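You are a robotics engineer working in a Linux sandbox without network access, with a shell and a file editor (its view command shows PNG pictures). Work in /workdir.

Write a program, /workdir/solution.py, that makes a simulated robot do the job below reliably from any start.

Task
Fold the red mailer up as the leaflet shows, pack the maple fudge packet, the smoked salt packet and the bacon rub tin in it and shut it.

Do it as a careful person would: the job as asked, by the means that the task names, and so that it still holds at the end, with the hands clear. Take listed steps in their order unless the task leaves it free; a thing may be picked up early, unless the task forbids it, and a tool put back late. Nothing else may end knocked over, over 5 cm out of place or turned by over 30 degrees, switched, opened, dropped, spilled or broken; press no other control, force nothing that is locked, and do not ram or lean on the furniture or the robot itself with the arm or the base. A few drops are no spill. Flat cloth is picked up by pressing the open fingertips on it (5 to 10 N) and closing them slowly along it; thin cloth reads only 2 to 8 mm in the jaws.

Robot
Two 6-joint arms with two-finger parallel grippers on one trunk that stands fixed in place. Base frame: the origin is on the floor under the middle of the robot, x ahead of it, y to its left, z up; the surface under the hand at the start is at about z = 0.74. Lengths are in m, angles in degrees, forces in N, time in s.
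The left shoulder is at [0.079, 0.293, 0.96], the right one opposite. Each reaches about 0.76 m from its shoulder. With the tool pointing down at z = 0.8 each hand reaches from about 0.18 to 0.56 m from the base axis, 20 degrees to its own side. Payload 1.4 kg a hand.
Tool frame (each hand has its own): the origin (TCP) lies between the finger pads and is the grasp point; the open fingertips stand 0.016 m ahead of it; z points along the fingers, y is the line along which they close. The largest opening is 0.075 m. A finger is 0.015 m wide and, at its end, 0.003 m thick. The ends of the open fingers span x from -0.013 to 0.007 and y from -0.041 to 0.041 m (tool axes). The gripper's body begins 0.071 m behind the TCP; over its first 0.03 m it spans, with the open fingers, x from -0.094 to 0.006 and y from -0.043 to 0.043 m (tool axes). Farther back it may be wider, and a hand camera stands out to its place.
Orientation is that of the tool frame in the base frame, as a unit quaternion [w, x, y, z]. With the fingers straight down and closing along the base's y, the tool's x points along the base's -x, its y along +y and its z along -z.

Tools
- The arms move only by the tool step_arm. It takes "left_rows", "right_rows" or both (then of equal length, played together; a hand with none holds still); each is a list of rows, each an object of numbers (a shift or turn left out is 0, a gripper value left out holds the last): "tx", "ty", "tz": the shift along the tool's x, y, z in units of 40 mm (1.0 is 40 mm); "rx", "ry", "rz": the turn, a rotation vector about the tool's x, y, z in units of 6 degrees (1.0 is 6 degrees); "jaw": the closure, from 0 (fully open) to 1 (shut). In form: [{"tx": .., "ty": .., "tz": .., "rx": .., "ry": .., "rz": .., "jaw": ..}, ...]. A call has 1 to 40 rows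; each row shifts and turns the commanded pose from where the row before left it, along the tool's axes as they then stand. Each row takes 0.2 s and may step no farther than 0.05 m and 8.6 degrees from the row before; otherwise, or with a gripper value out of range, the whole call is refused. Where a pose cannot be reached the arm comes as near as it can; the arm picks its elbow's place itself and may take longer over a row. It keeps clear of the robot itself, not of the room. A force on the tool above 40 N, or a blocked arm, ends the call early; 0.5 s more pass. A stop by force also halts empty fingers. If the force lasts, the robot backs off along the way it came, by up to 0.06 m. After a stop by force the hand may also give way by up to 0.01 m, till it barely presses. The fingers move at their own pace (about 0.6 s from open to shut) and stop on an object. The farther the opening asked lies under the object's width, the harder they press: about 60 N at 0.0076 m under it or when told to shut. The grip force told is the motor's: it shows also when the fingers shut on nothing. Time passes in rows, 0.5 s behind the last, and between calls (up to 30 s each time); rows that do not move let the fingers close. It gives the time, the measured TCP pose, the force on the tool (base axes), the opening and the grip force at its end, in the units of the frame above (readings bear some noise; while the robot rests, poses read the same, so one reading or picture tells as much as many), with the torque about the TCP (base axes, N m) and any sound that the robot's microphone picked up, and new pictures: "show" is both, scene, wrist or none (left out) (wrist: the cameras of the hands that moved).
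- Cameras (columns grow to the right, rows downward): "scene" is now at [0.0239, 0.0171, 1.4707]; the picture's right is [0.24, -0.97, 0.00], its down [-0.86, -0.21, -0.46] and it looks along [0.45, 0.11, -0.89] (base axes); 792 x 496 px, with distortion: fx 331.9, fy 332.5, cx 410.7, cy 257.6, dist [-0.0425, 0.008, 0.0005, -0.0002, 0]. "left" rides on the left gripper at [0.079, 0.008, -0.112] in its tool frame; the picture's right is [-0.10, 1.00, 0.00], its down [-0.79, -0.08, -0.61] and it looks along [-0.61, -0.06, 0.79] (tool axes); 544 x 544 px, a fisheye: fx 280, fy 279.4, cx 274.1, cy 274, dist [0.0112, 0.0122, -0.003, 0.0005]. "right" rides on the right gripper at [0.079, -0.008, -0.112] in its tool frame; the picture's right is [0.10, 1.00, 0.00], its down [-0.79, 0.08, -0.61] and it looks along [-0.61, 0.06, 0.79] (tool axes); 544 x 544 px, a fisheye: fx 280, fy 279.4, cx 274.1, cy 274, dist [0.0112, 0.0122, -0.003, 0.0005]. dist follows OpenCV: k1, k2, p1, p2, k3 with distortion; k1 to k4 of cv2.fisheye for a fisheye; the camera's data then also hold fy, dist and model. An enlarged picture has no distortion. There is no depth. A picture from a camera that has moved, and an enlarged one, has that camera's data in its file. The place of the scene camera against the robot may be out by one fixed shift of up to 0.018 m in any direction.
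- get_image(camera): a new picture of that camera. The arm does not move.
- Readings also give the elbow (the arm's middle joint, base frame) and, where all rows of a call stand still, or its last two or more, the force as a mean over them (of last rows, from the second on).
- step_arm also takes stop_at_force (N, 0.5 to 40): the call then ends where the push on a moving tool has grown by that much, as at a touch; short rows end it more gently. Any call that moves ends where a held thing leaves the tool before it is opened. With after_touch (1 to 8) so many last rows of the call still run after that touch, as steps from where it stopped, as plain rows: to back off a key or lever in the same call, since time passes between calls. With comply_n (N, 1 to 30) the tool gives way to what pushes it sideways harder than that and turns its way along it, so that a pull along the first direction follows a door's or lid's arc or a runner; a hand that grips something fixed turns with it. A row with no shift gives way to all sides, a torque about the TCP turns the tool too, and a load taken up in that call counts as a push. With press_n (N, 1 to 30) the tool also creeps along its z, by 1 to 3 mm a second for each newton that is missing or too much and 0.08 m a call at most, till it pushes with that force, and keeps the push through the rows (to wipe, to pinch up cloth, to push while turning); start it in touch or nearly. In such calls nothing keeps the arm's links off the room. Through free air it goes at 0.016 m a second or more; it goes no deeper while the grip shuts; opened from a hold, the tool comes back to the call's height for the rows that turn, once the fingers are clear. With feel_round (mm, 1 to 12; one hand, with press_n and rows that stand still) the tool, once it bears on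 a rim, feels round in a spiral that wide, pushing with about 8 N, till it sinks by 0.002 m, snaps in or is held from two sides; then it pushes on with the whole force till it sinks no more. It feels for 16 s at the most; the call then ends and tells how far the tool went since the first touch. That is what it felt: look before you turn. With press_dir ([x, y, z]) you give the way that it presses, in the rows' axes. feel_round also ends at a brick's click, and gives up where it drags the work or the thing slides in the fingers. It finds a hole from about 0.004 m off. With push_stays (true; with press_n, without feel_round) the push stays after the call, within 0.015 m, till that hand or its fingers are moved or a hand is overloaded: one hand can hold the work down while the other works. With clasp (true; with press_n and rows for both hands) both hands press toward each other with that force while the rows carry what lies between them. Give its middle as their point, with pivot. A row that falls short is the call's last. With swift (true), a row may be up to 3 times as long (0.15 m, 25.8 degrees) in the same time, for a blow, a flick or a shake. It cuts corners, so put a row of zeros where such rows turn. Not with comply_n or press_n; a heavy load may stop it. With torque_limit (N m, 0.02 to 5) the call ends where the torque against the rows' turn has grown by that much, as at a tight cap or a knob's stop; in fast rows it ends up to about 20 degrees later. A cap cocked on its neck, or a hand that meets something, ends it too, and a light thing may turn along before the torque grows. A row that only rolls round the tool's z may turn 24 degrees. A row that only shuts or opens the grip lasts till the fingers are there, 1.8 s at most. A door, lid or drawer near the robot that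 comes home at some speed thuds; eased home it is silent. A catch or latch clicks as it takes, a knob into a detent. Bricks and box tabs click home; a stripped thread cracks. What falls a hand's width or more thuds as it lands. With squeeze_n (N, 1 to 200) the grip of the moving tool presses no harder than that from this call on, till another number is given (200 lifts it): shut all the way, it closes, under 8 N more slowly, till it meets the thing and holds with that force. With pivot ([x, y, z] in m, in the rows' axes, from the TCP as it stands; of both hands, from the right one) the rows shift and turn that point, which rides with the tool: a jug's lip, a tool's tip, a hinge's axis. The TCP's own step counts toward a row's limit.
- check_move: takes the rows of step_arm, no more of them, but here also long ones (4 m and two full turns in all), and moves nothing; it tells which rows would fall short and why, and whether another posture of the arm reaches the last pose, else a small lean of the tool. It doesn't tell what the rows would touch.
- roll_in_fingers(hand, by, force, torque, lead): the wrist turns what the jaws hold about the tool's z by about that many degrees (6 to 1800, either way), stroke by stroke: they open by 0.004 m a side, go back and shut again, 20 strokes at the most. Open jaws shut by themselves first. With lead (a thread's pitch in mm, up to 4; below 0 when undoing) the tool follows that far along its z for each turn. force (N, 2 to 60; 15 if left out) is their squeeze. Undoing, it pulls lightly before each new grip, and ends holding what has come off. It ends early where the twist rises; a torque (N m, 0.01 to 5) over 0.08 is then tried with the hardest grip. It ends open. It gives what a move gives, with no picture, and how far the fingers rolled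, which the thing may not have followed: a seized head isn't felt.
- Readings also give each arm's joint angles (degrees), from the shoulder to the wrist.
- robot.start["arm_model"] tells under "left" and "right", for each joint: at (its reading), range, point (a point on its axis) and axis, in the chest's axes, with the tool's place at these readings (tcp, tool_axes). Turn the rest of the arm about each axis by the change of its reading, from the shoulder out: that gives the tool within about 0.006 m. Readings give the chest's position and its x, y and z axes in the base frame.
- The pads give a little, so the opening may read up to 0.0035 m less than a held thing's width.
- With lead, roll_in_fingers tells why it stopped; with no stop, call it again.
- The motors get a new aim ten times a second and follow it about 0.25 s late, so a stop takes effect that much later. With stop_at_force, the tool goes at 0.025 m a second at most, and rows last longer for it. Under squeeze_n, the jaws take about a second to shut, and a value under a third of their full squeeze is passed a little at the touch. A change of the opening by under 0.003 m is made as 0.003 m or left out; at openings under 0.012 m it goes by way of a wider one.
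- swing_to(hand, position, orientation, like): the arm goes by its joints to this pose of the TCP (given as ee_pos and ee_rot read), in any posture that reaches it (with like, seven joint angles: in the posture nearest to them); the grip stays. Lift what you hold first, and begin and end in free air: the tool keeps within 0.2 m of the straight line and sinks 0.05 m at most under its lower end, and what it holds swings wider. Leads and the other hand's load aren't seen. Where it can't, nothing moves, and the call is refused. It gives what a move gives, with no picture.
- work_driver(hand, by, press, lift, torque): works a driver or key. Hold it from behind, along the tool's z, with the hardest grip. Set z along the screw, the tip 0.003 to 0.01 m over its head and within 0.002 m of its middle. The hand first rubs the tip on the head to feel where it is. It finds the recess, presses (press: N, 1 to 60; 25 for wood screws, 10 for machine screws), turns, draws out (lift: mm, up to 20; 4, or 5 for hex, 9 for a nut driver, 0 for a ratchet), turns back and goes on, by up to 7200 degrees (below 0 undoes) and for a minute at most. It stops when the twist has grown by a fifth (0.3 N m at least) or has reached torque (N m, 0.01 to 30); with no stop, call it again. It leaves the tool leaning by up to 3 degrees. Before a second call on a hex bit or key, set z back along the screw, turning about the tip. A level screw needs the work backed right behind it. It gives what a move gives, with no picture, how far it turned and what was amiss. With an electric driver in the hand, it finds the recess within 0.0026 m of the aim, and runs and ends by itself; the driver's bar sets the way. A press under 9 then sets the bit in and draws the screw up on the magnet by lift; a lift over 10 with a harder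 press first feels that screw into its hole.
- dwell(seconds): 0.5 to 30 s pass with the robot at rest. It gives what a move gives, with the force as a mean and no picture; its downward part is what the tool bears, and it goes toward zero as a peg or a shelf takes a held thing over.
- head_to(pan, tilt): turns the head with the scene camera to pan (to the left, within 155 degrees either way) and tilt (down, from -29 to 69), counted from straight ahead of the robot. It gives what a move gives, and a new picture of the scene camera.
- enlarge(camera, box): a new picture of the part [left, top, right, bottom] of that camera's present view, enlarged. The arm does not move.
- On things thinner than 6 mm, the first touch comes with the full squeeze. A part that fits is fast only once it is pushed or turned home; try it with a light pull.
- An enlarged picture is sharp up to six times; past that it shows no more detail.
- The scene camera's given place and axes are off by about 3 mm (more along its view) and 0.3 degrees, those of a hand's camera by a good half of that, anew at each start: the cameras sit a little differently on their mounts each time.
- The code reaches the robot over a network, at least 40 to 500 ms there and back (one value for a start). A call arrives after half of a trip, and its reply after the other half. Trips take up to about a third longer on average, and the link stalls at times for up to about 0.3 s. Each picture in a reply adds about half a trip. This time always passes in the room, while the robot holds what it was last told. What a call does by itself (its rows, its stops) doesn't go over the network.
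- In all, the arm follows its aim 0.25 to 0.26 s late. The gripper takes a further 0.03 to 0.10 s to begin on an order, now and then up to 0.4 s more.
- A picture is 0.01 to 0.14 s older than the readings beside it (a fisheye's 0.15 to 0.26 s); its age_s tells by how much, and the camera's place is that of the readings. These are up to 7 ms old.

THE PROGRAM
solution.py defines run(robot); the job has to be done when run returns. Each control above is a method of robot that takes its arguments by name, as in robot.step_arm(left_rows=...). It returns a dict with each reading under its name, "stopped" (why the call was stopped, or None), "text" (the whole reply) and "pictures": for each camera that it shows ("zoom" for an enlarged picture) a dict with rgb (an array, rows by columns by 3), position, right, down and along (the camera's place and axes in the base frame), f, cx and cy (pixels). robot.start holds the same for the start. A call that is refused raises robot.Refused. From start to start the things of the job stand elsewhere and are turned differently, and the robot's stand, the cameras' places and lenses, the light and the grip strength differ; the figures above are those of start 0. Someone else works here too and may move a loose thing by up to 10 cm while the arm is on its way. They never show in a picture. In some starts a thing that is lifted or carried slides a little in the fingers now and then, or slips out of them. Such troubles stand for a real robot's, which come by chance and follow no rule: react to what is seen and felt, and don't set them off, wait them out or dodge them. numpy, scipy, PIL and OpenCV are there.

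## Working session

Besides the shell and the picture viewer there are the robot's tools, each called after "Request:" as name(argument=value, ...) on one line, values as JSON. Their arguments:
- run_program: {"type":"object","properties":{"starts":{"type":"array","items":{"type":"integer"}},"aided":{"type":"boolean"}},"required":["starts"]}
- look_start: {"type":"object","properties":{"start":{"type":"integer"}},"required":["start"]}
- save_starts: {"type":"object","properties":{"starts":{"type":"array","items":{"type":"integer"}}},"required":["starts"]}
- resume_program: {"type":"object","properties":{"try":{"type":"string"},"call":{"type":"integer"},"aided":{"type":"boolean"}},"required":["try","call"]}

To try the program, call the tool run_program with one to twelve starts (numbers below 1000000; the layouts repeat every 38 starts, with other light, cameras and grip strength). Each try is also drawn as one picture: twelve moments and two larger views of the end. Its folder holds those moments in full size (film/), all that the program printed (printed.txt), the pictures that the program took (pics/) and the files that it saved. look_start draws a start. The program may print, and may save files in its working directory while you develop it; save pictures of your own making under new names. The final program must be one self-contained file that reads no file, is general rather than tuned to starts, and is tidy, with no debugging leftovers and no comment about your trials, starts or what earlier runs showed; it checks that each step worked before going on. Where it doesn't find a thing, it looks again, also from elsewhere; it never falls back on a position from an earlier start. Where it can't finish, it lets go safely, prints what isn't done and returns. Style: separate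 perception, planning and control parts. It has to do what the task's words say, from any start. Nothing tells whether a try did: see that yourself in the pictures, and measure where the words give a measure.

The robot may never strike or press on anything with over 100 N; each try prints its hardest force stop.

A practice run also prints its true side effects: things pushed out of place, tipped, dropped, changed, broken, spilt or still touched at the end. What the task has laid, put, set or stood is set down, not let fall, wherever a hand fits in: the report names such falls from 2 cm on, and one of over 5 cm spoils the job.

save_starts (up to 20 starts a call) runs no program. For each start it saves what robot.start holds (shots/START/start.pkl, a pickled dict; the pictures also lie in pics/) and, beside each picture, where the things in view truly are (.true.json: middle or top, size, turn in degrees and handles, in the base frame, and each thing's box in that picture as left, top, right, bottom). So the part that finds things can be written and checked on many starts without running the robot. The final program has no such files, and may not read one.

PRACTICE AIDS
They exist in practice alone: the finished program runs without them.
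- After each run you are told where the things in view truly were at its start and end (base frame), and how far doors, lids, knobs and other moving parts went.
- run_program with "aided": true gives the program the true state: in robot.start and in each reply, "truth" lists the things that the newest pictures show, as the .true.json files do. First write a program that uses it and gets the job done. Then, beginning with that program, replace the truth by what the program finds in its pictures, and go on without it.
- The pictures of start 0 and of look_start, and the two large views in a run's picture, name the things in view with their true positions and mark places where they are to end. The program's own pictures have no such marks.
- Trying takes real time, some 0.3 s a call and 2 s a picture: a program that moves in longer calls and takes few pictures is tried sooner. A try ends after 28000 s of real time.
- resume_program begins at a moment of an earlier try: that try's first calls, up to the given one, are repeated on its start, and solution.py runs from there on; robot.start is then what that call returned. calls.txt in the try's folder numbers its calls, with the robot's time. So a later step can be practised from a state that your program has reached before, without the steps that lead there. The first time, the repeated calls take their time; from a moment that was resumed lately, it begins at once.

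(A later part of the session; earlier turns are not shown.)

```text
truly, parts that move: red mailer right back ear turns from 90 (shut) to 0 (open) degrees: 0 at the start, -28.2 to 157.4 on the way, 89.5 at the end; red mailer left inner wall turns from 90 (shut) to 0 (open) degrees: 0 at the start, -0.1 to 106.9 on the way, 85.3 at the end; red mailer left wall top turns from 90 (shut) to 0 (open) degrees: 0 at the start, -0.5 to 98.3 on the way, 94 at the end; red mailer right outer wall turns from 90 (shut) to 0 (open) degrees: -0 at the start, -0 to 90.5 on the way, 89.6 at the end; red mailer right wall top turns from 90 (shut) to 0 (open) degrees: 0 at the start, -0.1 to 94.7 on the way, 85.4 at the end; red mailer left outer wall turns from 90 (shut) to 0 (open) degrees: -0 at the start, -0.1 to 90.5 on the way, 89.6 at the end; red mailer right lid wing turns from 90 (shut) to 0 (open) degrees: 0 at the start, 0 to 167 on the way, 97.4 at the end; red mailer back wall turns from 90 (shut) to 0 (open) degrees: -0 at the start, -0.5 to 148.4 on the way, 91.2 at the end

start 483: the program ran to its end; ended at 1001 s after 478 calls; force stops 0; side effects: none; picture: runs/064_start483/film.png
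truly, at the start (base frame, m): red mailer middle [0.427, -0.018, 0.741], turned -126.0 degrees; maple fudge packet middle [0.353, 0.253, 0.749], turned -68.0 degrees; red mailer inside top [0.43, -0.02, 0.743], turned -126.0 degrees; smoked salt packet middle [0.368, 0.363, 0.749], turned -163.0 degrees; bacon rub tin middle [0.424, -0.246, 0.749], turned 144.0 degrees; red mailer right front ear middle [0.286, -0.063, 0.741], turned to -0.0 degrees (shut 90.0, open 0.0); red mailer right outer wall middle [0.35, -0.123, 0.741], turned to -0.0 degrees (shut 90.0, open 0.0); red mailer right wall top middle [0.329, -0.151, 0.741], turned to 0.0 degrees (shut 90.0, open 0.0); red mailer right inner wall middle [0.309, -0.178, 0.741], turned to 0.0 degrees (shut 90.0, open 0.0); red mailer front wall middle [0.356, 0.034, 0.741], turned to 0.0 degrees (shut 90.0, open 0.0); red mailer right back ear middle [0.426, -0.166, 0.741], turned to 0.0 degrees (shut 90.0, open 0.0); red mailer back wall middle [0.498, -0.07, 0.741], turned to -0.0 degrees (shut 90.0, open 0.0); red mailer left front ear middle [0.428, 0.13, 0.741], turned to -0.0 degrees (shut 90.0, open 0.0); red mailer right lid wing middle [0.503, -0.21, 0.741], turned to 0.0 degrees (shut 90.0, open 0.0); red mailer left outer wall middle [0.504, 0.087, 0.741], turned to -0.0 degrees (shut 90.0, open 0.0); red mailer lid middle [0.568, -0.121, 0.741], turned to -0.0 degrees (shut 90.0, open 0.0)
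truly, at the end (base frame, m): red mailer middle [0.384, -0.002, 0.741], turned -97.0 degrees; maple fudge packet middle [0.392, 0.052, 0.752], turned -10.0 degrees; red mailer inside top [0.388, -0.003, 0.743], turned -97.0 degrees; smoked salt packet middle [0.386, 0.002, 0.752], turned 172.0 degrees; bacon rub tin middle [0.365, -0.052, 0.752], turned 167.0 degrees; copper coil middle [0.329, 0.569, 0.757], turned -90.0 degrees; coil rest middle [0.329, 0.569, 0.747], turned -90.0 degrees; large drip ring middle [0.329, -0.674, 0.746], turned -90.0 degrees; red mailer right lid wing middle [0.392, -0.089, 0.85], turned to 94.1 degrees (shut 90.0, open 0.0); red mailer right wall top middle [0.372, -0.097, 0.805], turned to 88.7 degrees (shut 90.0, open 0.0); coil carrier middle [0.514, 0.569, 0.752], turned -78.0 degrees; red mailer left lid wing middle [0.414, 0.079, 0.851], turned to 95.8 degrees (shut 90.0, open 0.0); red mailer left wall top middle [0.397, 0.092, 0.805], turned to 89.7 degrees (shut 90.0, open 0.0); red mailer left front ear middle [0.365, 0.096, 0.772], turned to 89.5 degrees (shut 90.0, open 0.0); red mailer right outer wall middle [0.371, -0.1, 0.773], turned to 89.6 degrees (shut 90.0, open 0.0); red mailer left outer wall middle [0.397, 0.095, 0.773], turned to 89.6 degrees (shut 90.0, open 0.0)
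truly, parts that move: red mailer right front ear turns from 90 (shut) to 0 (open) degrees: -0 at the start, -14.9 to 162.3 on the way, 89.5 at the end; red mailer right outer wall turns from 90 (shut) to 0 (open) degrees: -0 at the start, -0 to 89.7 on the way, 89.6 at the end; red mailer right wall top turns from 90 (shut) to 0 (open) degrees: 0 at the start, -0.1 to 97.4 on the way, 88.7 at the end; red mailer right inner wall turns from 90 (shut) to 0 (open) degrees: 0 at the start, -0.1 to 105.6 on the way, 90.7 at the end; red mailer front wall turns from 90 (shut) to 0 (open) degrees: 0 at the start, 0 to 143.5 on the way, 89.6 at the end; red mailer right back ear turns from 90 (shut) to 0 (open) degrees: 0 at the start, -30.2 to 159.5 on the way, 89.5 at the end; red mailer back wall turns from 90 (shut) to 0 (open) degrees: -0 at the start, -0.2 to 148.8 on the way, 89.4 at the end; red mailer left front ear turns from 90 (shut) to 0 (open) degrees: -0 at the start, -14.9 to 158.9 on the way, 89.5 at the end

start 484: the program ran to its end; ended at 1035 s after 511 calls; force stops 0; side effects: none; picture: runs/064_start484/film.png
truly, at the start (base frame, m): red mailer middle [0.381, 0.172, 0.741], turned -102.0 degrees; maple fudge packet middle [0.426, 0.437, 0.749], turned 9.0 degrees; red mailer inside top [0.385, 0.171, 0.743], turned -102.0 degrees; smoked salt packet middle [0.227, 0.345, 0.749], turned 52.0 degrees; bacon rub tin middle [0.32, -0.311, 0.749], turned 60.0 degrees; red mailer right front ear middle [0.271, 0.072, 0.741], turned to -0.0 degrees (shut 90.0, open 0.0); red mailer right wall top middle [0.347, 0.01, 0.741], turned to 0.0 degrees (shut 90.0, open 0.0); red mailer right inner wall middle [0.34, -0.023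, 0.741], turned to 0.0 degrees (shut 90.0, open 0.0); red mailer right outer wall middle [0.354, 0.045, 0.741], turned to -0.0 degrees (shut 90.0, open 0.0); red mailer left front ear middle [0.321, 0.307, 0.741], turned to -0.0 degrees (shut 90.0, open 0.0); red mailer left outer wall middle [0.408, 0.299, 0.741], turned to -0.0 degrees (shut 90.0, open 0.0); red mailer left wall top middle [0.415, 0.333, 0.741], turned to 0.0 degrees (shut 90.0, open 0.0); red mailer front wall middle [0.295, 0.19, 0.741], turned to 0.0 degrees (shut 90.0, open 0.0); red mailer left inner wall middle [0.422, 0.367, 0.741], turned to 0.0 degrees (shut 90.0, open 0.0); red mailer right back ear middle [0.441, 0.037, 0.741], turned to 0.0 degrees (shut 90.0, open 0.0); red mailer left back ear middle [0.49, 0.271, 0.741], turned to 0.0 degrees (shut 90.0, open 0.0)
truly, at the end (base frame, m): red mailer middle [0.384, -0.002, 0.741], turned -100.0 degrees; maple fudge packet middle [0.397, 0.052, 0.752], turned -10.0 degrees; red mailer inside top [0.388, -0.003, 0.743], turned -100.0 degrees; smoked salt packet middle [0.385, 0.004, 0.752], turned -9.0 degrees; bacon rub tin middle [0.369, -0.05, 0.752], turned 108.0 degrees; large drip ring middle [0.279, -0.524, 0.746], turned -90.0 degrees; pan support middle [0.459, -0.531, 0.767], turned -90.0 degrees; chrome bezel middle [0.319, -0.674, 0.744], turned -90.0 degrees; red mailer right lid wing middle [0.388, -0.089, 0.851], turned to 94.1 degrees (shut 90.0, open 0.0); red mailer left lid wing middle [0.418, 0.078, 0.851], turned to 95.8 degrees (shut 90.0, open 0.0); red mailer left wall top middle [0.4, 0.092, 0.804], turned to 92.0 degrees (shut 90.0, open 0.0); red mailer right wall top middle [0.368, -0.096, 0.805], turned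 to 87.1 degrees (shut 90.0, open 0.0); red mailer left front ear middle [0.369, 0.097, 0.772], turned to 89.5 degrees (shut 90.0, open 0.0); large flame cap middle [0.404, -0.671, 0.747], turned -90.0 degrees; red mailer left outer wall middle [0.401, 0.095, 0.773], turned to 89.6 degrees (shut 90.0, open 0.0); red mailer right outer wall middle [0.367, -0.099, 0.773], turned to 89.6 degrees (shut 90.0, open 0.0)
truly, parts that move: red mailer right front ear turns from 90 (shut) to 0 (open) degrees: -0 at the start, -19.7 to 162.6 on the way, 89.5 at the end; red mailer right wall top turns from 90 (shut) to 0 (open) degrees: 0 at the start, -0.1 to 96.4 on the way, 87.1 at the end; red mailer right inner wall turns from 90 (shut) to 0 (open) degrees: 0 at the start, -0.1 to 109.4 on the way, 91.8 at the end; red mailer right outer wall turns from 90 (shut) to 0 (open) degrees: -0 at the start, -0 to 90.4 on the way, 89.6 at the end; red mailer left front ear turns from 90 (shut) to 0 (open) degrees: -0 at the start, -19.7 to 162.7 on the way, 89.5 at the end; red mailer left outer wall turns from 90 (shut) to 0 (open) degrees: -0 at the start, -0.2 to 90.4 on the way, 89.6 at the end; red mailer left wall top turns from 90 (shut) to 0 (open) degrees: 0 at the start, -0.5 to 93 on the way, 92 at the end; red mailer front wall turns from 90 (shut) to 0 (open) degrees: 0 at the start, 0 to 145.1 on the way, 89.6 at the end

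start 485: the program ran to its end; ended at 933 s after 466 calls; force stops 2, the hardest at 40 N; side effects: none; picture: runs/064_start485/film.png
truly, at the start (base frame, m): red mailer middle [0.392, -0.039, 0.742], turned -98.0 degrees; maple fudge packet middle [0.499, 0.243, 0.749], turned -135.0 degrees; red mailer inside top [0.395, -0.039, 0.743], turned -98.0 degrees; smoked salt packet middle [0.251, 0.134, 0.749], turned -158.0 degrees; bacon rub tin middle [0.313, -0.333, 0.749], turned -151.0 degrees; red mailer left front ear middle [0.322, 0.092, 0.742], turned to -0.0 degrees (shut 90.0, open 0.0); red mailer left outer wall middle [0.409, 0.09, 0.742], turned to -0.0 degrees (shut 90.0, open 0.0); red mailer left wall top middle [0.414, 0.125, 0.742], turned to 0.0 degrees (shut 90.0, open 0.0); red mailer front wall middle [0.305, -0.027, 0.742], turned to 0.0 degrees (shut 90.0, open 0.0); red mailer left inner wall middle [0.419, 0.159, 0.742], turned to 0.0 degrees (shut 90.0, open 0.0); red mailer left back ear middle [0.494, 0.068, 0.742], turned to 0.0 degrees (shut 90.0, open 0.0); red mailer right front ear middle [0.289, -0.146, 0.742], turned to -0.0 degrees (shut 90.0, open 0.0); red mailer right outer wall middle [0.374, -0.167, 0.742], turned to -0.0 degrees (shut 90.0, open 0.0); red mailer right wall top middle [0.369, -0.202, 0.742], turned to 0.0 degrees (shut 90.0, open 0.0); red mailer right inner wall middle [0.364, -0.236, 0.742], turned to 0.0 degrees (shut 90.0, open 0.0); red mailer back wall middle [0.479, -0.051, 0.741], turned to 0.0 degrees (shut 90.0, open 0.0)
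truly, at the end (base frame, m): copper coil middle [0.279, 0.569, 0.757], turned -90.0 degrees; coil rest middle [0.279, 0.569, 0.747], turned -90.0 degrees; coil carrier middle [0.464, 0.569, 0.752], turned -78.0 degrees; large drip ring middle [0.279, -0.674, 0.746], turned -90.0 degrees; red mailer right wall top middle [0.396, -0.092, 0.805], turned to 88.3 degrees (shut 90.0, open 0.0); red mailer left wall top middle [0.393, 0.099, 0.804], turned to 93.1 degrees (shut 90.0, open 0.0); red mailer right front ear middle [0.364, -0.092, 0.772], turned to 89.5 degrees (shut 90.0, open 0.0); red mailer left front ear middle [0.361, 0.098, 0.772], turned to 89.7 degrees (shut 90.0, open 0.0); red mailer right outer wall middle [0.396, -0.095, 0.773], turned to 89.6 degrees (shut 90.0, open 0.0); red mailer left outer wall middle [0.393, 0.102, 0.773], turned to 89.6 degrees (shut 90.0, open 0.0); red mailer right inner wall middle [0.396, -0.088, 0.774], turned to 91.1 degrees (shut 90.0, open 0.0); red mailer right lid wing middle [0.397, -0.081, 0.779], turned to 96.8 degrees (shut 90.0, open 0.0); red mailer left inner wall middle [0.393, 0.095, 0.773], turned to 86.3 degrees (shut 90.0, open 0.0); pan support middle [0.459, -0.681, 0.767], turned -90.0 degrees; red mailer left lid wing middle [0.394, 0.086, 0.779], turned to 99.8 degrees (shut 90.0, open 0.0); red mailer lid middle [0.395, 0.003, 0.802], turned to 91.5 degrees (shut 90.0, open 0.0)
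truly, parts that move: red mailer left front ear turns from 90 (shut) to 0 (open) degrees: -0 at the start, -18.9 to 160.2 on the way, 89.7 at the end; red mailer left outer wall turns from 90 (shut) to 0 (open) degrees: -0 at the start, -0.1 to 90.4 on the way, 89.6 at the end; red mailer left wall top turns from 90 (shut) to 0 (open) degrees: 0 at the start, -0.5 to 97 on the way, 93.1 at the end; red mailer front wall turns from 90 (shut) to 0 (open) degrees: 0 at the start, 0 to 144.8 on the way, 89.4 at the end; red mailer left inner wall turns from 90 (shut) to 0 (open) degrees: 0 at the start, -0.1 to 109.8 on the way, 86.3 at the end; red mailer left back ear turns from 90 (shut) to 0 (open) degrees: 0 at the start, -32.1 to 158.7 on the way, 90 at the end; red mailer right front ear turns from 90 (shut) to 0 (open) degrees: -0 at the start, -18.9 to 164.7 on the way, 89.5 at the end; red mailer right outer wall turns from 90 (shut) to 0 (open) degrees: -0 at the start, -0 to 90 on the way, 89.6 at the end

start 486: the program ran to its end; ended at 1586 s after 795 calls; force stops 0; side effects: none; picture: runs/064_start486/film.png
truly, at the start (base frame, m): red mailer middle [0.34, 0.01, 0.741], turned -165.0 degrees; maple fudge packet middle [0.41, 0.182, 0.749], turned 19.0 degrees; red mailer inside top [0.341, 0.006, 0.743], turned -165.0 degrees; smoked salt packet middle [0.31, 0.228, 0.749], turned 86.0 degrees; bacon rub tin middle [0.281, -0.386, 0.749], turned -48.0 degrees; red mailer back wall middle [0.363, -0.075, 0.741], turned to -0.0 degrees (shut 90.0, open 0.0); red mailer right back ear middle [0.247, -0.105, 0.741], turned to 0.0 degrees (shut 90.0, open 0.0); red mailer lid middle [0.386, -0.158, 0.741], turned to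 -0.0 degrees (shut 90.0, open 0.0); red mailer right lid wing middle [0.279, -0.187, 0.741], turned to 0.0 degrees (shut 90.0, open 0.0); red mailer right outer wall middle [0.215, -0.024, 0.741], turned to -0.0 degrees (shut 90.0, open 0.0); red mailer front wall middle [0.318, 0.095, 0.741], turned to 0.0 degrees (shut 90.0, open 0.0); red mailer right wall top middle [0.181, -0.033, 0.741], turned to -0.0 degrees (shut 90.0, open 0.0); red mailer left back ear middle [0.479, -0.042, 0.741], turned to 0.0 degrees (shut 90.0, open 0.0); red mailer tuck flap middle [0.407, -0.238, 0.741], turned to -0.0 degrees (shut 90.0, open 0.0); red mailer left lid wing middle [0.492, -0.13, 0.741], turned to 0.0 degrees (shut 90.0, open 0.0); red mailer right inner wall middle [0.148, -0.042, 0.741], turned to -0.0 degrees (shut 90.0, open 0.0)
truly, at the end (base frame, m): red mailer middle [0.361, -0.019, 0.741], turned -115.0 degrees; maple fudge packet middle [0.385, 0.029, 0.752], turned -26.0 degrees; red mailer inside top [0.364, -0.02, 0.743], turned -115.0 degrees; smoked salt packet middle [0.366, -0.015, 0.752], turned -24.0 degrees; bacon rub tin middle [0.331, -0.067, 0.752], turned -139.0 degrees; copper coil middle [0.279, 0.519, 0.757], turned -90.0 degrees; coil rest middle [0.279, 0.519, 0.747], turned -90.0 degrees; red mailer right lid wing middle [0.36, -0.137, 0.86], turned to 30.5 degrees (shut 90.0, open 0.0); coil carrier middle [0.464, 0.519, 0.752], turned -78.0 degrees; red mailer right wall top middle [0.32, -0.105, 0.804], turned to 93.7 degrees (shut 90.0, open 0.0); red mailer right back ear middle [0.349, -0.118, 0.772], turned to 89.5 degrees (shut 90.0, open 0.0); red mailer right outer wall middle [0.319, -0.108, 0.773], turned to 89.6 degrees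 (shut 90.0, open 0.0); red mailer right inner wall middle [0.322, -0.101, 0.773], turned to 85.6 degrees (shut 90.0, open 0.0); red mailer left front ear middle [0.373, 0.081, 0.772], turned to 89.5 degrees (shut 90.0, open 0.0); red mailer left wall top middle [0.401, 0.068, 0.805], turned to 89.6 degrees (shut 90.0, open 0.0); red mailer tuck flap middle [0.395, -0.035, 0.923], turned to 75.2 degrees (shut 90.0, open 0.0)
truly, parts that move: red mailer back wall turns from 90 (shut) to 0 (open) degrees: -0 at the start, -0.8 to 148.4 on the way, 89.1 at the end; red mailer right back ear turns from 90 (shut) to 0 (open) degrees: 0 at the start, -28.4 to 156.9 on the way, 89.5 at the end; red mailer lid turns from 90 (shut) to 0 (open) degrees: -0 at the start, -13.3 to 54 on the way, -2.7 at the end; red mailer right lid wing turns from 90 (shut) to 0 (open) degrees: 0 at the start, 0 to 161.1 on the way, 30.5 at the end; red mailer right outer wall turns from 90 (shut) to 0 (open) degrees: -0 at the start, -0 to 89.8 on the way, 89.6 at the end; red mailer front wall turns from 90 (shut) to 0 (open) degrees: 0 at the start, -0.1 to 143.8 on the way, 89.9 at the end; red mailer right wall top turns from 90 (shut) to 0 (open) degrees: -0 at the start, -0.2 to 95.8 on the way, 93.7 at the end; red mailer left back ear turns from 90 (shut) to 0 (open) degrees: 0 at the start, -28.4 to 166.3 on the way, 89.5 at the end

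start 487: the program ran to its end; ended at 1157 s after 512 calls; force stops 0; side effects: none; picture: runs/064_start487/film.png
truly, at the start (base frame, m): red mailer middle [0.506, -0.077, 0.741], turned 22.0 degrees; maple fudge packet middle [0.524, 0.459, 0.749], turned -155.0 degrees; red mailer inside top [0.505, -0.073, 0.743], turned 22.0 degrees; smoked salt packet middle [0.365, 0.344, 0.749], turned 49.0 degrees; bacon rub tin middle [0.553, -0.264, 0.749], turned -114.0 degrees; red mailer tuck flap middle [0.408, 0.161, 0.741], turned to -0.0 degrees (shut 90.0, open 0.0); red mailer lid middle [0.44, 0.084, 0.741], turned to -0.0 degrees (shut 90.0, open 0.0); red mailer left lid wing middle [0.338, 0.043, 0.741], turned to 0.0 degrees (shut 90.0, open 0.0); red mailer right lid wing middle [0.541, 0.127, 0.741], turned to 0.0 degrees (shut 90.0, open 0.0); large drip ring middle [0.379, -0.574, 0.746], turned -90.0 degrees; red mailer back wall middle [0.473, 0.005, 0.741], turned to -0.0 degrees (shut 90.0, open 0.0); red mailer left back ear middle [0.362, -0.043, 0.741], turned to 0.0 degrees (shut 90.0, open 0.0); red mailer right back ear middle [0.584, 0.049, 0.741], turned to 0.0 degrees (shut 90.0, open 0.0); red mailer left front ear middle [0.429, -0.203, 0.741], turned to -0.0 degrees (shut 90.0, open 0.0); pan support middle [0.559, -0.581, 0.767], turned -90.0 degrees; red mailer left inner wall middle [0.322, -0.153, 0.741], turned to 0.0 degrees (shut 90.0, open 0.0)
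truly, at the end (base frame, m): large drip ring middle [0.379, -0.574, 0.746], turned -90.0 degrees; copper coil middle [0.379, 0.669, 0.757], turned -90.0 degrees; coil rest middle [0.379, 0.669, 0.747], turned -90.0 degrees; red mailer left wall top middle [0.401, 0.082, 0.804], turned to 94.4 degrees (shut 90.0, open 0.0); red mailer right wall top middle [0.409, -0.109, 0.805], turned to 88.8 degrees (shut 90.0, open 0.0); red mailer right front ear middle [0.378, -0.11, 0.772], turned to 89.5 degrees (shut 90.0, open 0.0); red mailer left front ear middle [0.369, 0.08, 0.772], turned to 89.9 degrees (shut 90.0, open 0.0); red mailer left outer wall middle [0.401, 0.085, 0.773], turned to 89.6 degrees (shut 90.0, open 0.0); red mailer right outer wall middle [0.41, -0.112, 0.773], turned to 89.6 degrees (shut 90.0, open 0.0); red mailer left inner wall middle [0.401, 0.078, 0.773], turned to 85.0 degrees (shut 90.0, open 0.0); red mailer right inner wall middle [0.409, -0.105, 0.774], turned to 90.5 degrees (shut 90.0, open 0.0); red mailer right lid wing middle [0.41, -0.098, 0.779], turned to 94.7 degrees (shut 90.0, open 0.0); pan support middle [0.559, -0.581, 0.767], turned -90.0 degrees; red mailer left lid wing middle [0.403, 0.058, 0.785], turned to 133.4 degrees (shut 90.0, open 0.0); chrome bezel middle [0.419, -0.724, 0.744], turned -90.0 degrees; red mailer front wall middle [0.348, -0.016, 0.773], turned to 89.4 degrees (shut 90.0, open 0.0)
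truly, parts that move: red mailer tuck flap turns from 90 (shut) to 0 (open) degrees: -0 at the start, -0 to 115.3 on the way, 88.2 at the end; red mailer lid turns from 90 (shut) to 0 (open) degrees: -0 at the start, -15.3 to 91.5 on the way, 91.4 at the end; red mailer left lid wing turns from 90 (shut) to 0 (open) degrees: 0 at the start, 0 to 172 on the way, 133.4 at the end; red mailer right lid wing turns from 90 (shut) to 0 (open) degrees: 0 at the start, 0 to 161.3 on the way, 94.7 at the end; red mailer back wall turns from 90 (shut) to 0 (open) degrees: -0 at the start, -0.1 to 150.7 on the way, 90.9 at the end; red mailer left back ear turns from 90 (shut) to 0 (open) degrees: 0 at the start, -37.3 to 165.8 on the way, 89.6 at the end; red mailer right back ear turns from 90 (shut) to 0 (open) degrees: 0 at the start, -37.3 to 164.7 on the way, 89.5 at the end; red mailer left front ear turns from 90 (shut) to 0 (open) degrees: -0 at the start, -18.3 to 164.9 on the way, 89.9 at the end

start 488: the program ran to its end; ended at 1094 s after 500 calls; force stops 3, the hardest at 40 N; side effects: none; picture: runs/064_start488/film.png
truly, at the start (base frame, m): red mailer middle [0.349, -0.097, 0.741], turned -82.0 degrees; maple fudge packet middle [0.483, 0.086, 0.749], turned -172.0 degrees; red mailer inside top [0.353, -0.097, 0.743], turned -82.0 degrees; smoked salt packet middle [0.604, 0.186, 0.749], turned -141.0 degrees; bacon rub tin middle [0.37, -0.419, 0.749], turned -3.0 degrees; red mailer right wall top middle [0.372, -0.261, 0.741], turned to 0.0 degrees (shut 90.0, open 0.0); red mailer right inner wall middle [0.377, -0.295, 0.741], turned to 0.0 degrees (shut 90.0, open 0.0); copper coil middle [0.279, 0.519, 0.757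], turned -90.0 degrees; red mailer right outer wall middle [0.368, -0.226, 0.741], turned to -0.0 degrees (shut 90.0, open 0.0); red mailer right back ear middle [0.452, -0.204, 0.741], turned to 0.0 degrees (shut 90.0, open 0.0); coil carrier middle [0.464, 0.519, 0.752], turned -78.0 degrees; red mailer right front ear middle [0.28, -0.228, 0.741], turned to -0.0 degrees (shut 90.0, open 0.0); red mailer right lid wing middle [0.538, -0.182, 0.741], turned to 0.0 degrees (shut 90.0, open 0.0); red mailer back wall middle [0.437, -0.085, 0.741], turned to -0.0 degrees (shut 90.0, open 0.0); red mailer front wall middle [0.263, -0.11, 0.741], turned to 0.0 degrees (shut 90.0, open 0.0); cooling fan middle [0.509, 0.664, 0.748], turned -84.0 degrees
truly, at the end (base frame, m): red mailer middle [0.382, -0.004, 0.741], turned -94.0 degrees; maple fudge packet middle [0.387, 0.055, 0.752], turned 173.0 degrees; red mailer inside top [0.386, -0.004, 0.743], turned -94.0 degrees; smoked salt packet middle [0.381, 0.007, 0.752], turned 176.0 degrees; bacon rub tin middle [0.368, -0.054, 0.752], turned -68.0 degrees; copper coil middle [0.279, 0.519, 0.757], turned -90.0 degrees; coil rest middle [0.279, 0.519, 0.747], turned -90.0 degrees; coil carrier middle [0.464, 0.519, 0.752], turned -78.0 degrees; red mailer right lid wing middle [0.416, -0.105, 0.861], turned to 60.8 degrees (shut 90.0, open 0.0); red mailer right wall top middle [0.376, -0.099, 0.805], turned to 87.3 degrees (shut 90.0, open 0.0); red mailer right front ear middle [0.344, -0.097, 0.772], turned to 89.5 degrees (shut 90.0, open 0.0); red mailer right outer wall middle [0.376, -0.102, 0.773], turned to 89.6 degrees (shut 90.0, open 0.0); red mailer left wall top middle [0.389, 0.091, 0.805], turned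 to 88.1 degrees (shut 90.0, open 0.0); red mailer right inner wall middle [0.376, -0.095, 0.774], turned to 92.1 degrees (shut 90.0, open 0.0); red mailer left lid wing middle [0.425, 0.078, 0.861], turned to 95.8 degrees (shut 90.0, open 0.0); red mailer left front ear middle [0.357, 0.093, 0.772], turned to 89.5 degrees (shut 90.0, open 0.0)
truly, parts that move: red mailer right wall top turns from 90 (shut) to 0 (open) degrees: 0 at the start, -0.1 to 96.5 on the way, 87.3 at the end; red mailer right inner wall turns from 90 (shut) to 0 (open) degrees: 0 at the start, 0 to 109.1 on the way, 92.1 at the end; red mailer right outer wall turns from 90 (shut) to 0 (open) degrees: -0 at the start, -0 to 90.4 on the way, 89.6 at the end; red mailer right back ear turns from 90 (shut) to 0 (open) degrees: 0 at the start, -30.3 to 163.9 on the way, 89.5 at the end; red mailer right front ear turns from 90 (shut) to 0 (open) degrees: -0 at the start, -17.2 to 162.8 on the way, 89.5 at the end; red mailer right lid wing turns from 90 (shut) to 0 (open) degrees: 0 at the start, 0 to 163.8 on the way, 60.8 at the end; red mailer back wall turns from 90 (shut) to 0 (open) degrees: -0 at the start, -0.2 to 148.9 on the way, 89.3 at the end; red mailer front wall turns from 90 (shut) to 0 (open) degrees: 0 at the start, 0 to 144.1 on the way, 89.7 at the end
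```

```bash
cd /workdir/runs; for s in 474 475 480 481; do echo "#### $s"; sed -n '/=== pack/,$p' 064_start$s/log.txt | grep -v 'journey' | cut -c1-150 | head -48; done
```

```text
#### 474
=== pack call 348
[349 723s]   measured llw~1 | 
[349 723s] turn the left lid wing in
[350 723s]   measured fw~91 | 
[361 745s]   left lid wing half: llw=95 at[385.  -6. -89.   1.] lerr[ 14. -18.   0.]
[364 748s]   left lid wing pushed from 1: l=-8 llw=169 lerr[4. 6. 7.]
[369 760s]   measured llw~100 | llw=99
[370 760s]   measured rlw~8 | 
[370 760s] turn the right lid wing in
[374 769s]   measured fw~90 | l=-5
[385 789s]   right lid wing half: rlw=90 rerr[-14. -23.  -4.]
[388 793s]   right lid wing pushed from 9: l=-11 rlw=140 rerr[-9. -6. -1.]
[393 804s]   measured rlw~67 | l=-5 rlw=65
[393 804s] turn the right lid wing in
[399 812s]   right lid wing half: rlw=103 rerr[-18. -15.   0.]
[402 816s]   right lid wing pushed from 67: l=-8 rlw=165 rerr[-2.  4.  6.]
[407 827s]   measured rlw~102 | rlw=97
=== wings call 407
[408 827s]   measured l~-8 tf~4 | 
[408 827s] bend the tuck flap
[420 855s]   tuck pinched:  rerr[  0.  -3. -10.]
[423 861s]   tuck bent: l=-0 tf=76
[428 877s]   measured l~-3 tf~132(TRUE 43) | tf=43
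=== flaps call 428
[428 877s] shut the lid
[434 889s]   closing [ 22. 132.] lead [ 0.  4. 10.] lag [-47. -60. -46.]: l=-8 tf=49 rlw=106 at[407.  -8. -76.   6.] rerr[47. 56. 36.]
   fit 435 left 0.06 shut>shut_lid>tuck_in
   fit 436 scene 0.23 shut>shut_lid>tuck_in
[436 889s]    seen 89 22 132
[440 893s]   closing [ 50. 116.] lead [ 0.  4. 10.] lag [-80. -18. -36.]: l=43 tf=20 rlw=97 at[408.  -1. -75.   1.] rerr[80. 14. 26.]
   fit 441 left 0.06 shut>shut_lid>tuck_in
[443 893s]    seen 89 43 20
   STOPPED 445 shut>shut_lid>tuck_in>move>move stopped in row 4 (right hand): the held thing left the tool; the comma [-1.1, 1.7, 3.1] [-0.4, -0.8, 2.
[449 907s]   closing [ 58. 118.] lead [ 0.  4. 10.] lag [-78.  49.  14.]: l=83 tf=-26 rwt=88 at[410.   3. -73.   1.] rerr[ 78. -53. -24.]
[450 907s]    seen 89 84 -19
   STOPPED 452 shut>shut_lid>tuck_in>move>move stopped in row 7 (right hand): the arm was blocked (hand on something  [-0.4, 1.7, 2.1] [0.0, -1.6, 1.1
While trying to shut the lid: stopped in row 7 (right hand): the arm was blocked (hand on something outside); the commanded pose is now the measured o
[459 928s] side view 90 55 -4 bw=90 l=56 tf=-2
[459 928s] shut the lid
[468 950s]   closing [55. 75.] lead [ 0.  4. 10.] lag [-4. 16. -2.]: l=63 rerr[  4. -20.  -8.]
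   fit 469 left 0.52 shut>shut_lid>tuck_in
[469 950s]    seen 90 100 76
[473 955s]   closing [55. 96.] lead [ 0.  1. 45.] lag [ -1.  12. -37.]: l=53 rerr[  1. -12.  -8.]
[474 955s]    seen 90 54 12
[478 960s]   closing [ 55. 112.] lead [ 0. 10. 13.] lag [ 1.  6. -9.]: l=60 tf=-19 rerr[ -1. -16.  -4.]
[479 960s]    seen 91 59 103
[483 964s]   closing [ 55. 112.] lead [ 0. 15. 17.] lag [  3.  -5. -13.]: l=54 tf=-13 rerr[ -3. -11.  -4.]
[484 964s]    seen 91 53 -13
#### 475
=== pack call 405
[406 952s]   measured llw~1 | 
[406 952s] turn the left lid wing in
[407 952s]   measured fw~91 | 
[418 977s]   left lid wing half: llw=90 lerr[ 14. -16.   0.]
[421 981s]   left lid wing pushed from 1: l=-8 llw=165 lerr[ 4.  9. 10.]
[426 994s]   measured llw~99 | l=-5 llw=97
[427 994s]   measured rlw~12 | 
[427 994s] turn the right lid wing in
[431 1005s]   measured fw~90 | 
[442 1028s]   right lid wing half: rlw=92 rerr[-15. -21.  -7.]
[445 1032s]   right lid wing pushed from 13: l=-8 rlw=151 rerr[-3. -5. -5.]
[450 1045s]   measured rlw~93 | l=-5 rlw=90
=== wings call 450
[451 1045s]   measured l~-4 tf~-3 rfe~80(TRUE 90) | 
[451 1045s] bend the tuck flap
[463 1077s]   tuck pinched:  lerr[-43. -28. -58.] rerr[  0.  -2. -10.]
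[466 1083s]   tuck bent: l=16 tf=53 at[464.  18. -81.   5.] lerr[-43. -28. -58.] rerr[ 3.  7. -1.]
   fit 471 scene 0.2 fold_tuck
[473 1100s]   measured l~8 tf~32 | bw=91 l=5 tf=30 at[458.  15. -86.   0.]
=== flaps call 473
[473 1100s] shut the lid
   MISS right 12 [516. -42. 221.] [ 27.  60.  14.  86.  64. -60.] shut>shut_lid>tuck_in>move>move
   STOPPED 481 shut>shut_lid>tuck_in>move>move stopped in row 12 (right hand): the force on the tool passed its limit [0.6, 1.1, 1.6] [-3.3, -0.3, -2.
While trying to shut the lid: stopped in row 12 (right hand): the force on the tool passed its limit at 40 N (the readings are from after the stop); t
   MISS right 3 [526. -41. 233.] [ 27.  52.  28.  77.  65. -59.] shut>back_off>withdraw>move>move
   STOPPED 483 shut>back_off>withdraw>move>move stopped in row 5 (right hand): the force on the tool passed its limit  [-1.1, 0.5, 0.0] [10.2, 3.6, 1.
[486 1138s] shut the lid
   fit 491 right 0.0 shut>shut_lid>tuck_in>come_to
   fit 493 right 0.0 shut>shut_lid>tuck_in>come_to
   MISS right 3 [505.  -7. 215.] [ 31.  56.  23.  79.  65. -56.] shut>shut_lid>tuck_in>move>move
   STOPPED 494 shut>shut_lid>tuck_in>move>move stopped in row 12 (right hand): the force on the tool passed its limit [-0.5, 1.1, 1.3] [-9.2, -5.1, -7
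While trying to shut the lid: stopped in row 12 (right hand): the force on the tool passed its limit at 40 N (the readings are from after the stop); t
   MISS right 7 [523. -35. 234.] [ 28.  60.  11.  86.  66. -59.] shut>back_off>withdraw>move>move
   STOPPED 496 shut>back_off>withdraw>move>move stopped in row 4 (right hand): the force on the tool passed its limit  [-0.1, 1.2, -0.3] [9.3, 3.9, 2.
[499 1167s] shut the lid
   fit 501 left 0.4 hut>shut_lid>hold_down>come_to
   fit 506 right 0.01 shut>shut_lid>tuck_in>come_to
   fit 508 right 0.0 shut>shut_lid>tuck_in>come_to
[512 1188s]   closing [22. 75.] lead [ 0.  4. 10.] lag [-12.  -8.   5.]: l=36 tf=33 low=90 at[448.  12. -91.   0.] rerr[ 12.   4. -15.]
   fit 513 left 0.48 shut>shut_lid>tuck_in
[513 1188s]    seen 89 16 72
[517 1195s]   closing [35. 96.] lead [ 0. -5.  3.] lag [-15.   1.  12.]: l=62 tf=30 rerr[ 15.   3. -16.]
   fit 518 left 0.57 shut>shut_lid>tuck_in
   fit 518 left 0.4 shut>shut_lid>tuck_in
[518 1195s]    seen 89 36 100
[522 1200s]   closing [ 46. 112.] lead [ 0. -5.  6.] lag [-12. -19.   0.]:  rerr[12. 23. -6.]
   fit 523 left 0.6 shut>shut_lid>tuck_in
#### 480
=== pack call 333
[334 783s]   measured llw~2 | 
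[334 783s] turn the left lid wing in
[335 783s]   measured fw~90 | 
[346 809s]   left lid wing half: llw=98 lerr[ 16. -19.  -0.]
[349 814s]   left lid wing pushed from 2: l=-5 llw=168 lerr[6. 8. 9.]
[354 827s]   measured llw~103 | llw=99
[355 827s]   measured rlw~8 | 
[355 827s] turn the right lid wing in
[359 839s]   measured fw~90 | 
[370 862s]   right lid wing half: rlw=96 rerr[-14. -19.  -3.]
[373 866s]   right lid wing pushed from 10: rlw=166 rerr[-3.  6.  5.]
[378 880s]   measured rlw~100 | rlw=98
=== wings call 378
[379 880s]   measured l~-4 tf~4 | 
[379 880s] bend the tuck flap
[391 912s]   tuck pinched: lwt=94 liw=86
[394 918s]   tuck bent: tf=84
[399 936s]   measured l~-3 tf~49 | l=-2 tf=49
=== flaps call 399
[399 936s] shut the lid
[405 950s]   closing [22. 75.] lead [ 0.  4. 10.] lag [-4. -2.  3.]: bw=91 l=24 tf=68 rerr[  4.  -2. -13.]
[406 950s]    seen 88 31 65
[410 957s]   closing [35. 96.] lead [ 0. 16. 15.] lag [ -8. -11.  -2.]: l=34 tf=103 rerr[  8.  -5. -13.]
[411 957s]    seen 89 40 104
[415 964s]   closing [ 46. 112.] lead [ 0. 18. 23.] lag [ -8. -15. -18.]: l=39 tf=115 rerr[ 8. -3. -5.]
[416 964s]    seen 89 43 113
[420 970s]   closing [ 50. 116.] lead [ 0. 16. 19.] lag [ -8.  -9. -14.]: l=47 rerr[ 8. -7. -5.]
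[421 970s]    seen 89 50 115
[425 976s]   closing [ 58. 118.] lead [ 0. 16. 19.] lag [-8. -3. -3.]: bw=88 l=63 rerr[  8. -13. -16.]
[426 976s]    seen 89 63 115
[430 983s]   closing [ 67. 114.] lead [ 0. 16. 19.] lag [-7. -6. -2.]: l=74 rerr[  7. -10. -17.]
[431 983s]    seen 91 70 104
[435 989s]   released: tf=101 rerr[  9.  -2. -11.]
[443 1017s] side view 91 85 90 bw=91 l=92 tf=88
=== shut call 444
[446 1022s]   end real 2689 cpu 97: 
#### 481
=== pack call 363
[364 852s]   measured llw~1 | 
[364 852s] turn the left lid wing in
[365 852s]   measured fw~91 | 
[376 879s]   left lid wing half: l=-1 llw=99 lerr[ 19. -17.   1.]
[379 883s]   left lid wing pushed from 1: l=-6 llw=168 lerr[ 6. 10. 11.]
[384 896s]   measured llw~103 | l=-4 llw=99
[385 896s]   measured rlw~8 | 
[385 896s] turn the right lid wing in
[389 908s]   measured fw~90 | 
[400 930s]   right lid wing half: rlw=97 rerr[-17. -20.   0.]
[403 935s]   right lid wing pushed from 9: rlw=165 rerr[-5.  6.  8.]
[408 948s]   measured rlw~99 | rlw=97
=== wings call 408
[409 948s]   measured l~-4 tf~1 | 
[409 948s] bend the tuck flap
[421 981s]   tuck pinched: 
[424 987s]   tuck bent: tf=81
[429 1005s]   measured l~-1 tf~36(TRUE 47) | tf=47
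=== flaps call 429
[429 1005s] shut the lid
[435 1018s]   closing [22. 75.] lead [ 0.  4. 10.] lag [-6. -4.  4.]: bw=91 l=22 tf=76 rerr[  6.   0. -14.]
   fit 436 left 0.53 shut>shut_lid>tuck_in
[436 1018s]    seen 87 36 128
[440 1026s]   closing [ 50. 116.] lead [ 0.  7. 40.] lag [ -8. -13. -39.]: l=32 tf=98 rerr[ 8.  6. -1.]
[441 1026s]    seen 87 39 99
[445 1032s]   closing [ 58. 118.] lead [ 0.  7. 40.] lag [ -9. -12. -36.]: l=41 tf=110 rerr[ 9.  5. -4.]
[446 1032s]    seen 88 47 110
[450 1038s]   closing [ 67. 114.] lead [ 0.  7. 40.] lag [ -8. -15. -37.]: tf=116 rerr[ 8.  8. -3.]
[451 1038s]    seen 88 45 113
[455 1046s]   released: l=52 tf=84 rerr[11.  5. 11.]
   STOPPED 458 shut>shut_lid>withdraw>move>move stopped in row 7 (right hand): the held thing left the tool; the comma [-1.0, 0.0, 1.5] [0.0, 0.3, 1.1
[465 1078s] side view 88 27 68 l=25 tf=68
[465 1078s] shut the lid
[474 1096s]   closing [26. 75.] lead [ 0.  4. 10.] lag [-6.  6. -2.]:  rerr[  6. -10.  -8.]
[475 1096s]    seen 88 33 135
[479 1104s]   closing [ 50. 116.] lead [ 0. -4. 34.] lag [ -6.   5. -41.]: bw=85 l=36 tf=100 rerr[ 6. -1.  7.]
[480 1104s]    seen 85 37 113
[484 1110s]   closing [ 58. 118.] lead [ 0. -4. 34.] lag [ -5.  -9. -51.]: l=28 tf=104 rerr[ 5. 13. 17.]
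[485 1110s]    seen 84 30 107
[489 1116s]   closing [ 67. 114.] lead [ 0. -4. 34.] lag [ -3. -11. -54.]: l=31 rerr[ 3. 15. 20.]
[490 1116s]    seen 83 35 116
[494 1123s]   released: bw=90 l=46 tf=102 at[432.  -6. -78.   0.] rerr[ 16. -26. -21.]
   fit 502 left 0.06 shut>is_shut
[504 1150s] side view 84 31 64 l=25 tf=68
[504 1150s] shut the lid
[513 1173s]   closing [28. 75.] lead [ 0.  4. 10.] lag [-4.  9. -4.]:  rerr[  4. -13.  -6.]
[514 1173s]    seen 88 30 69
```

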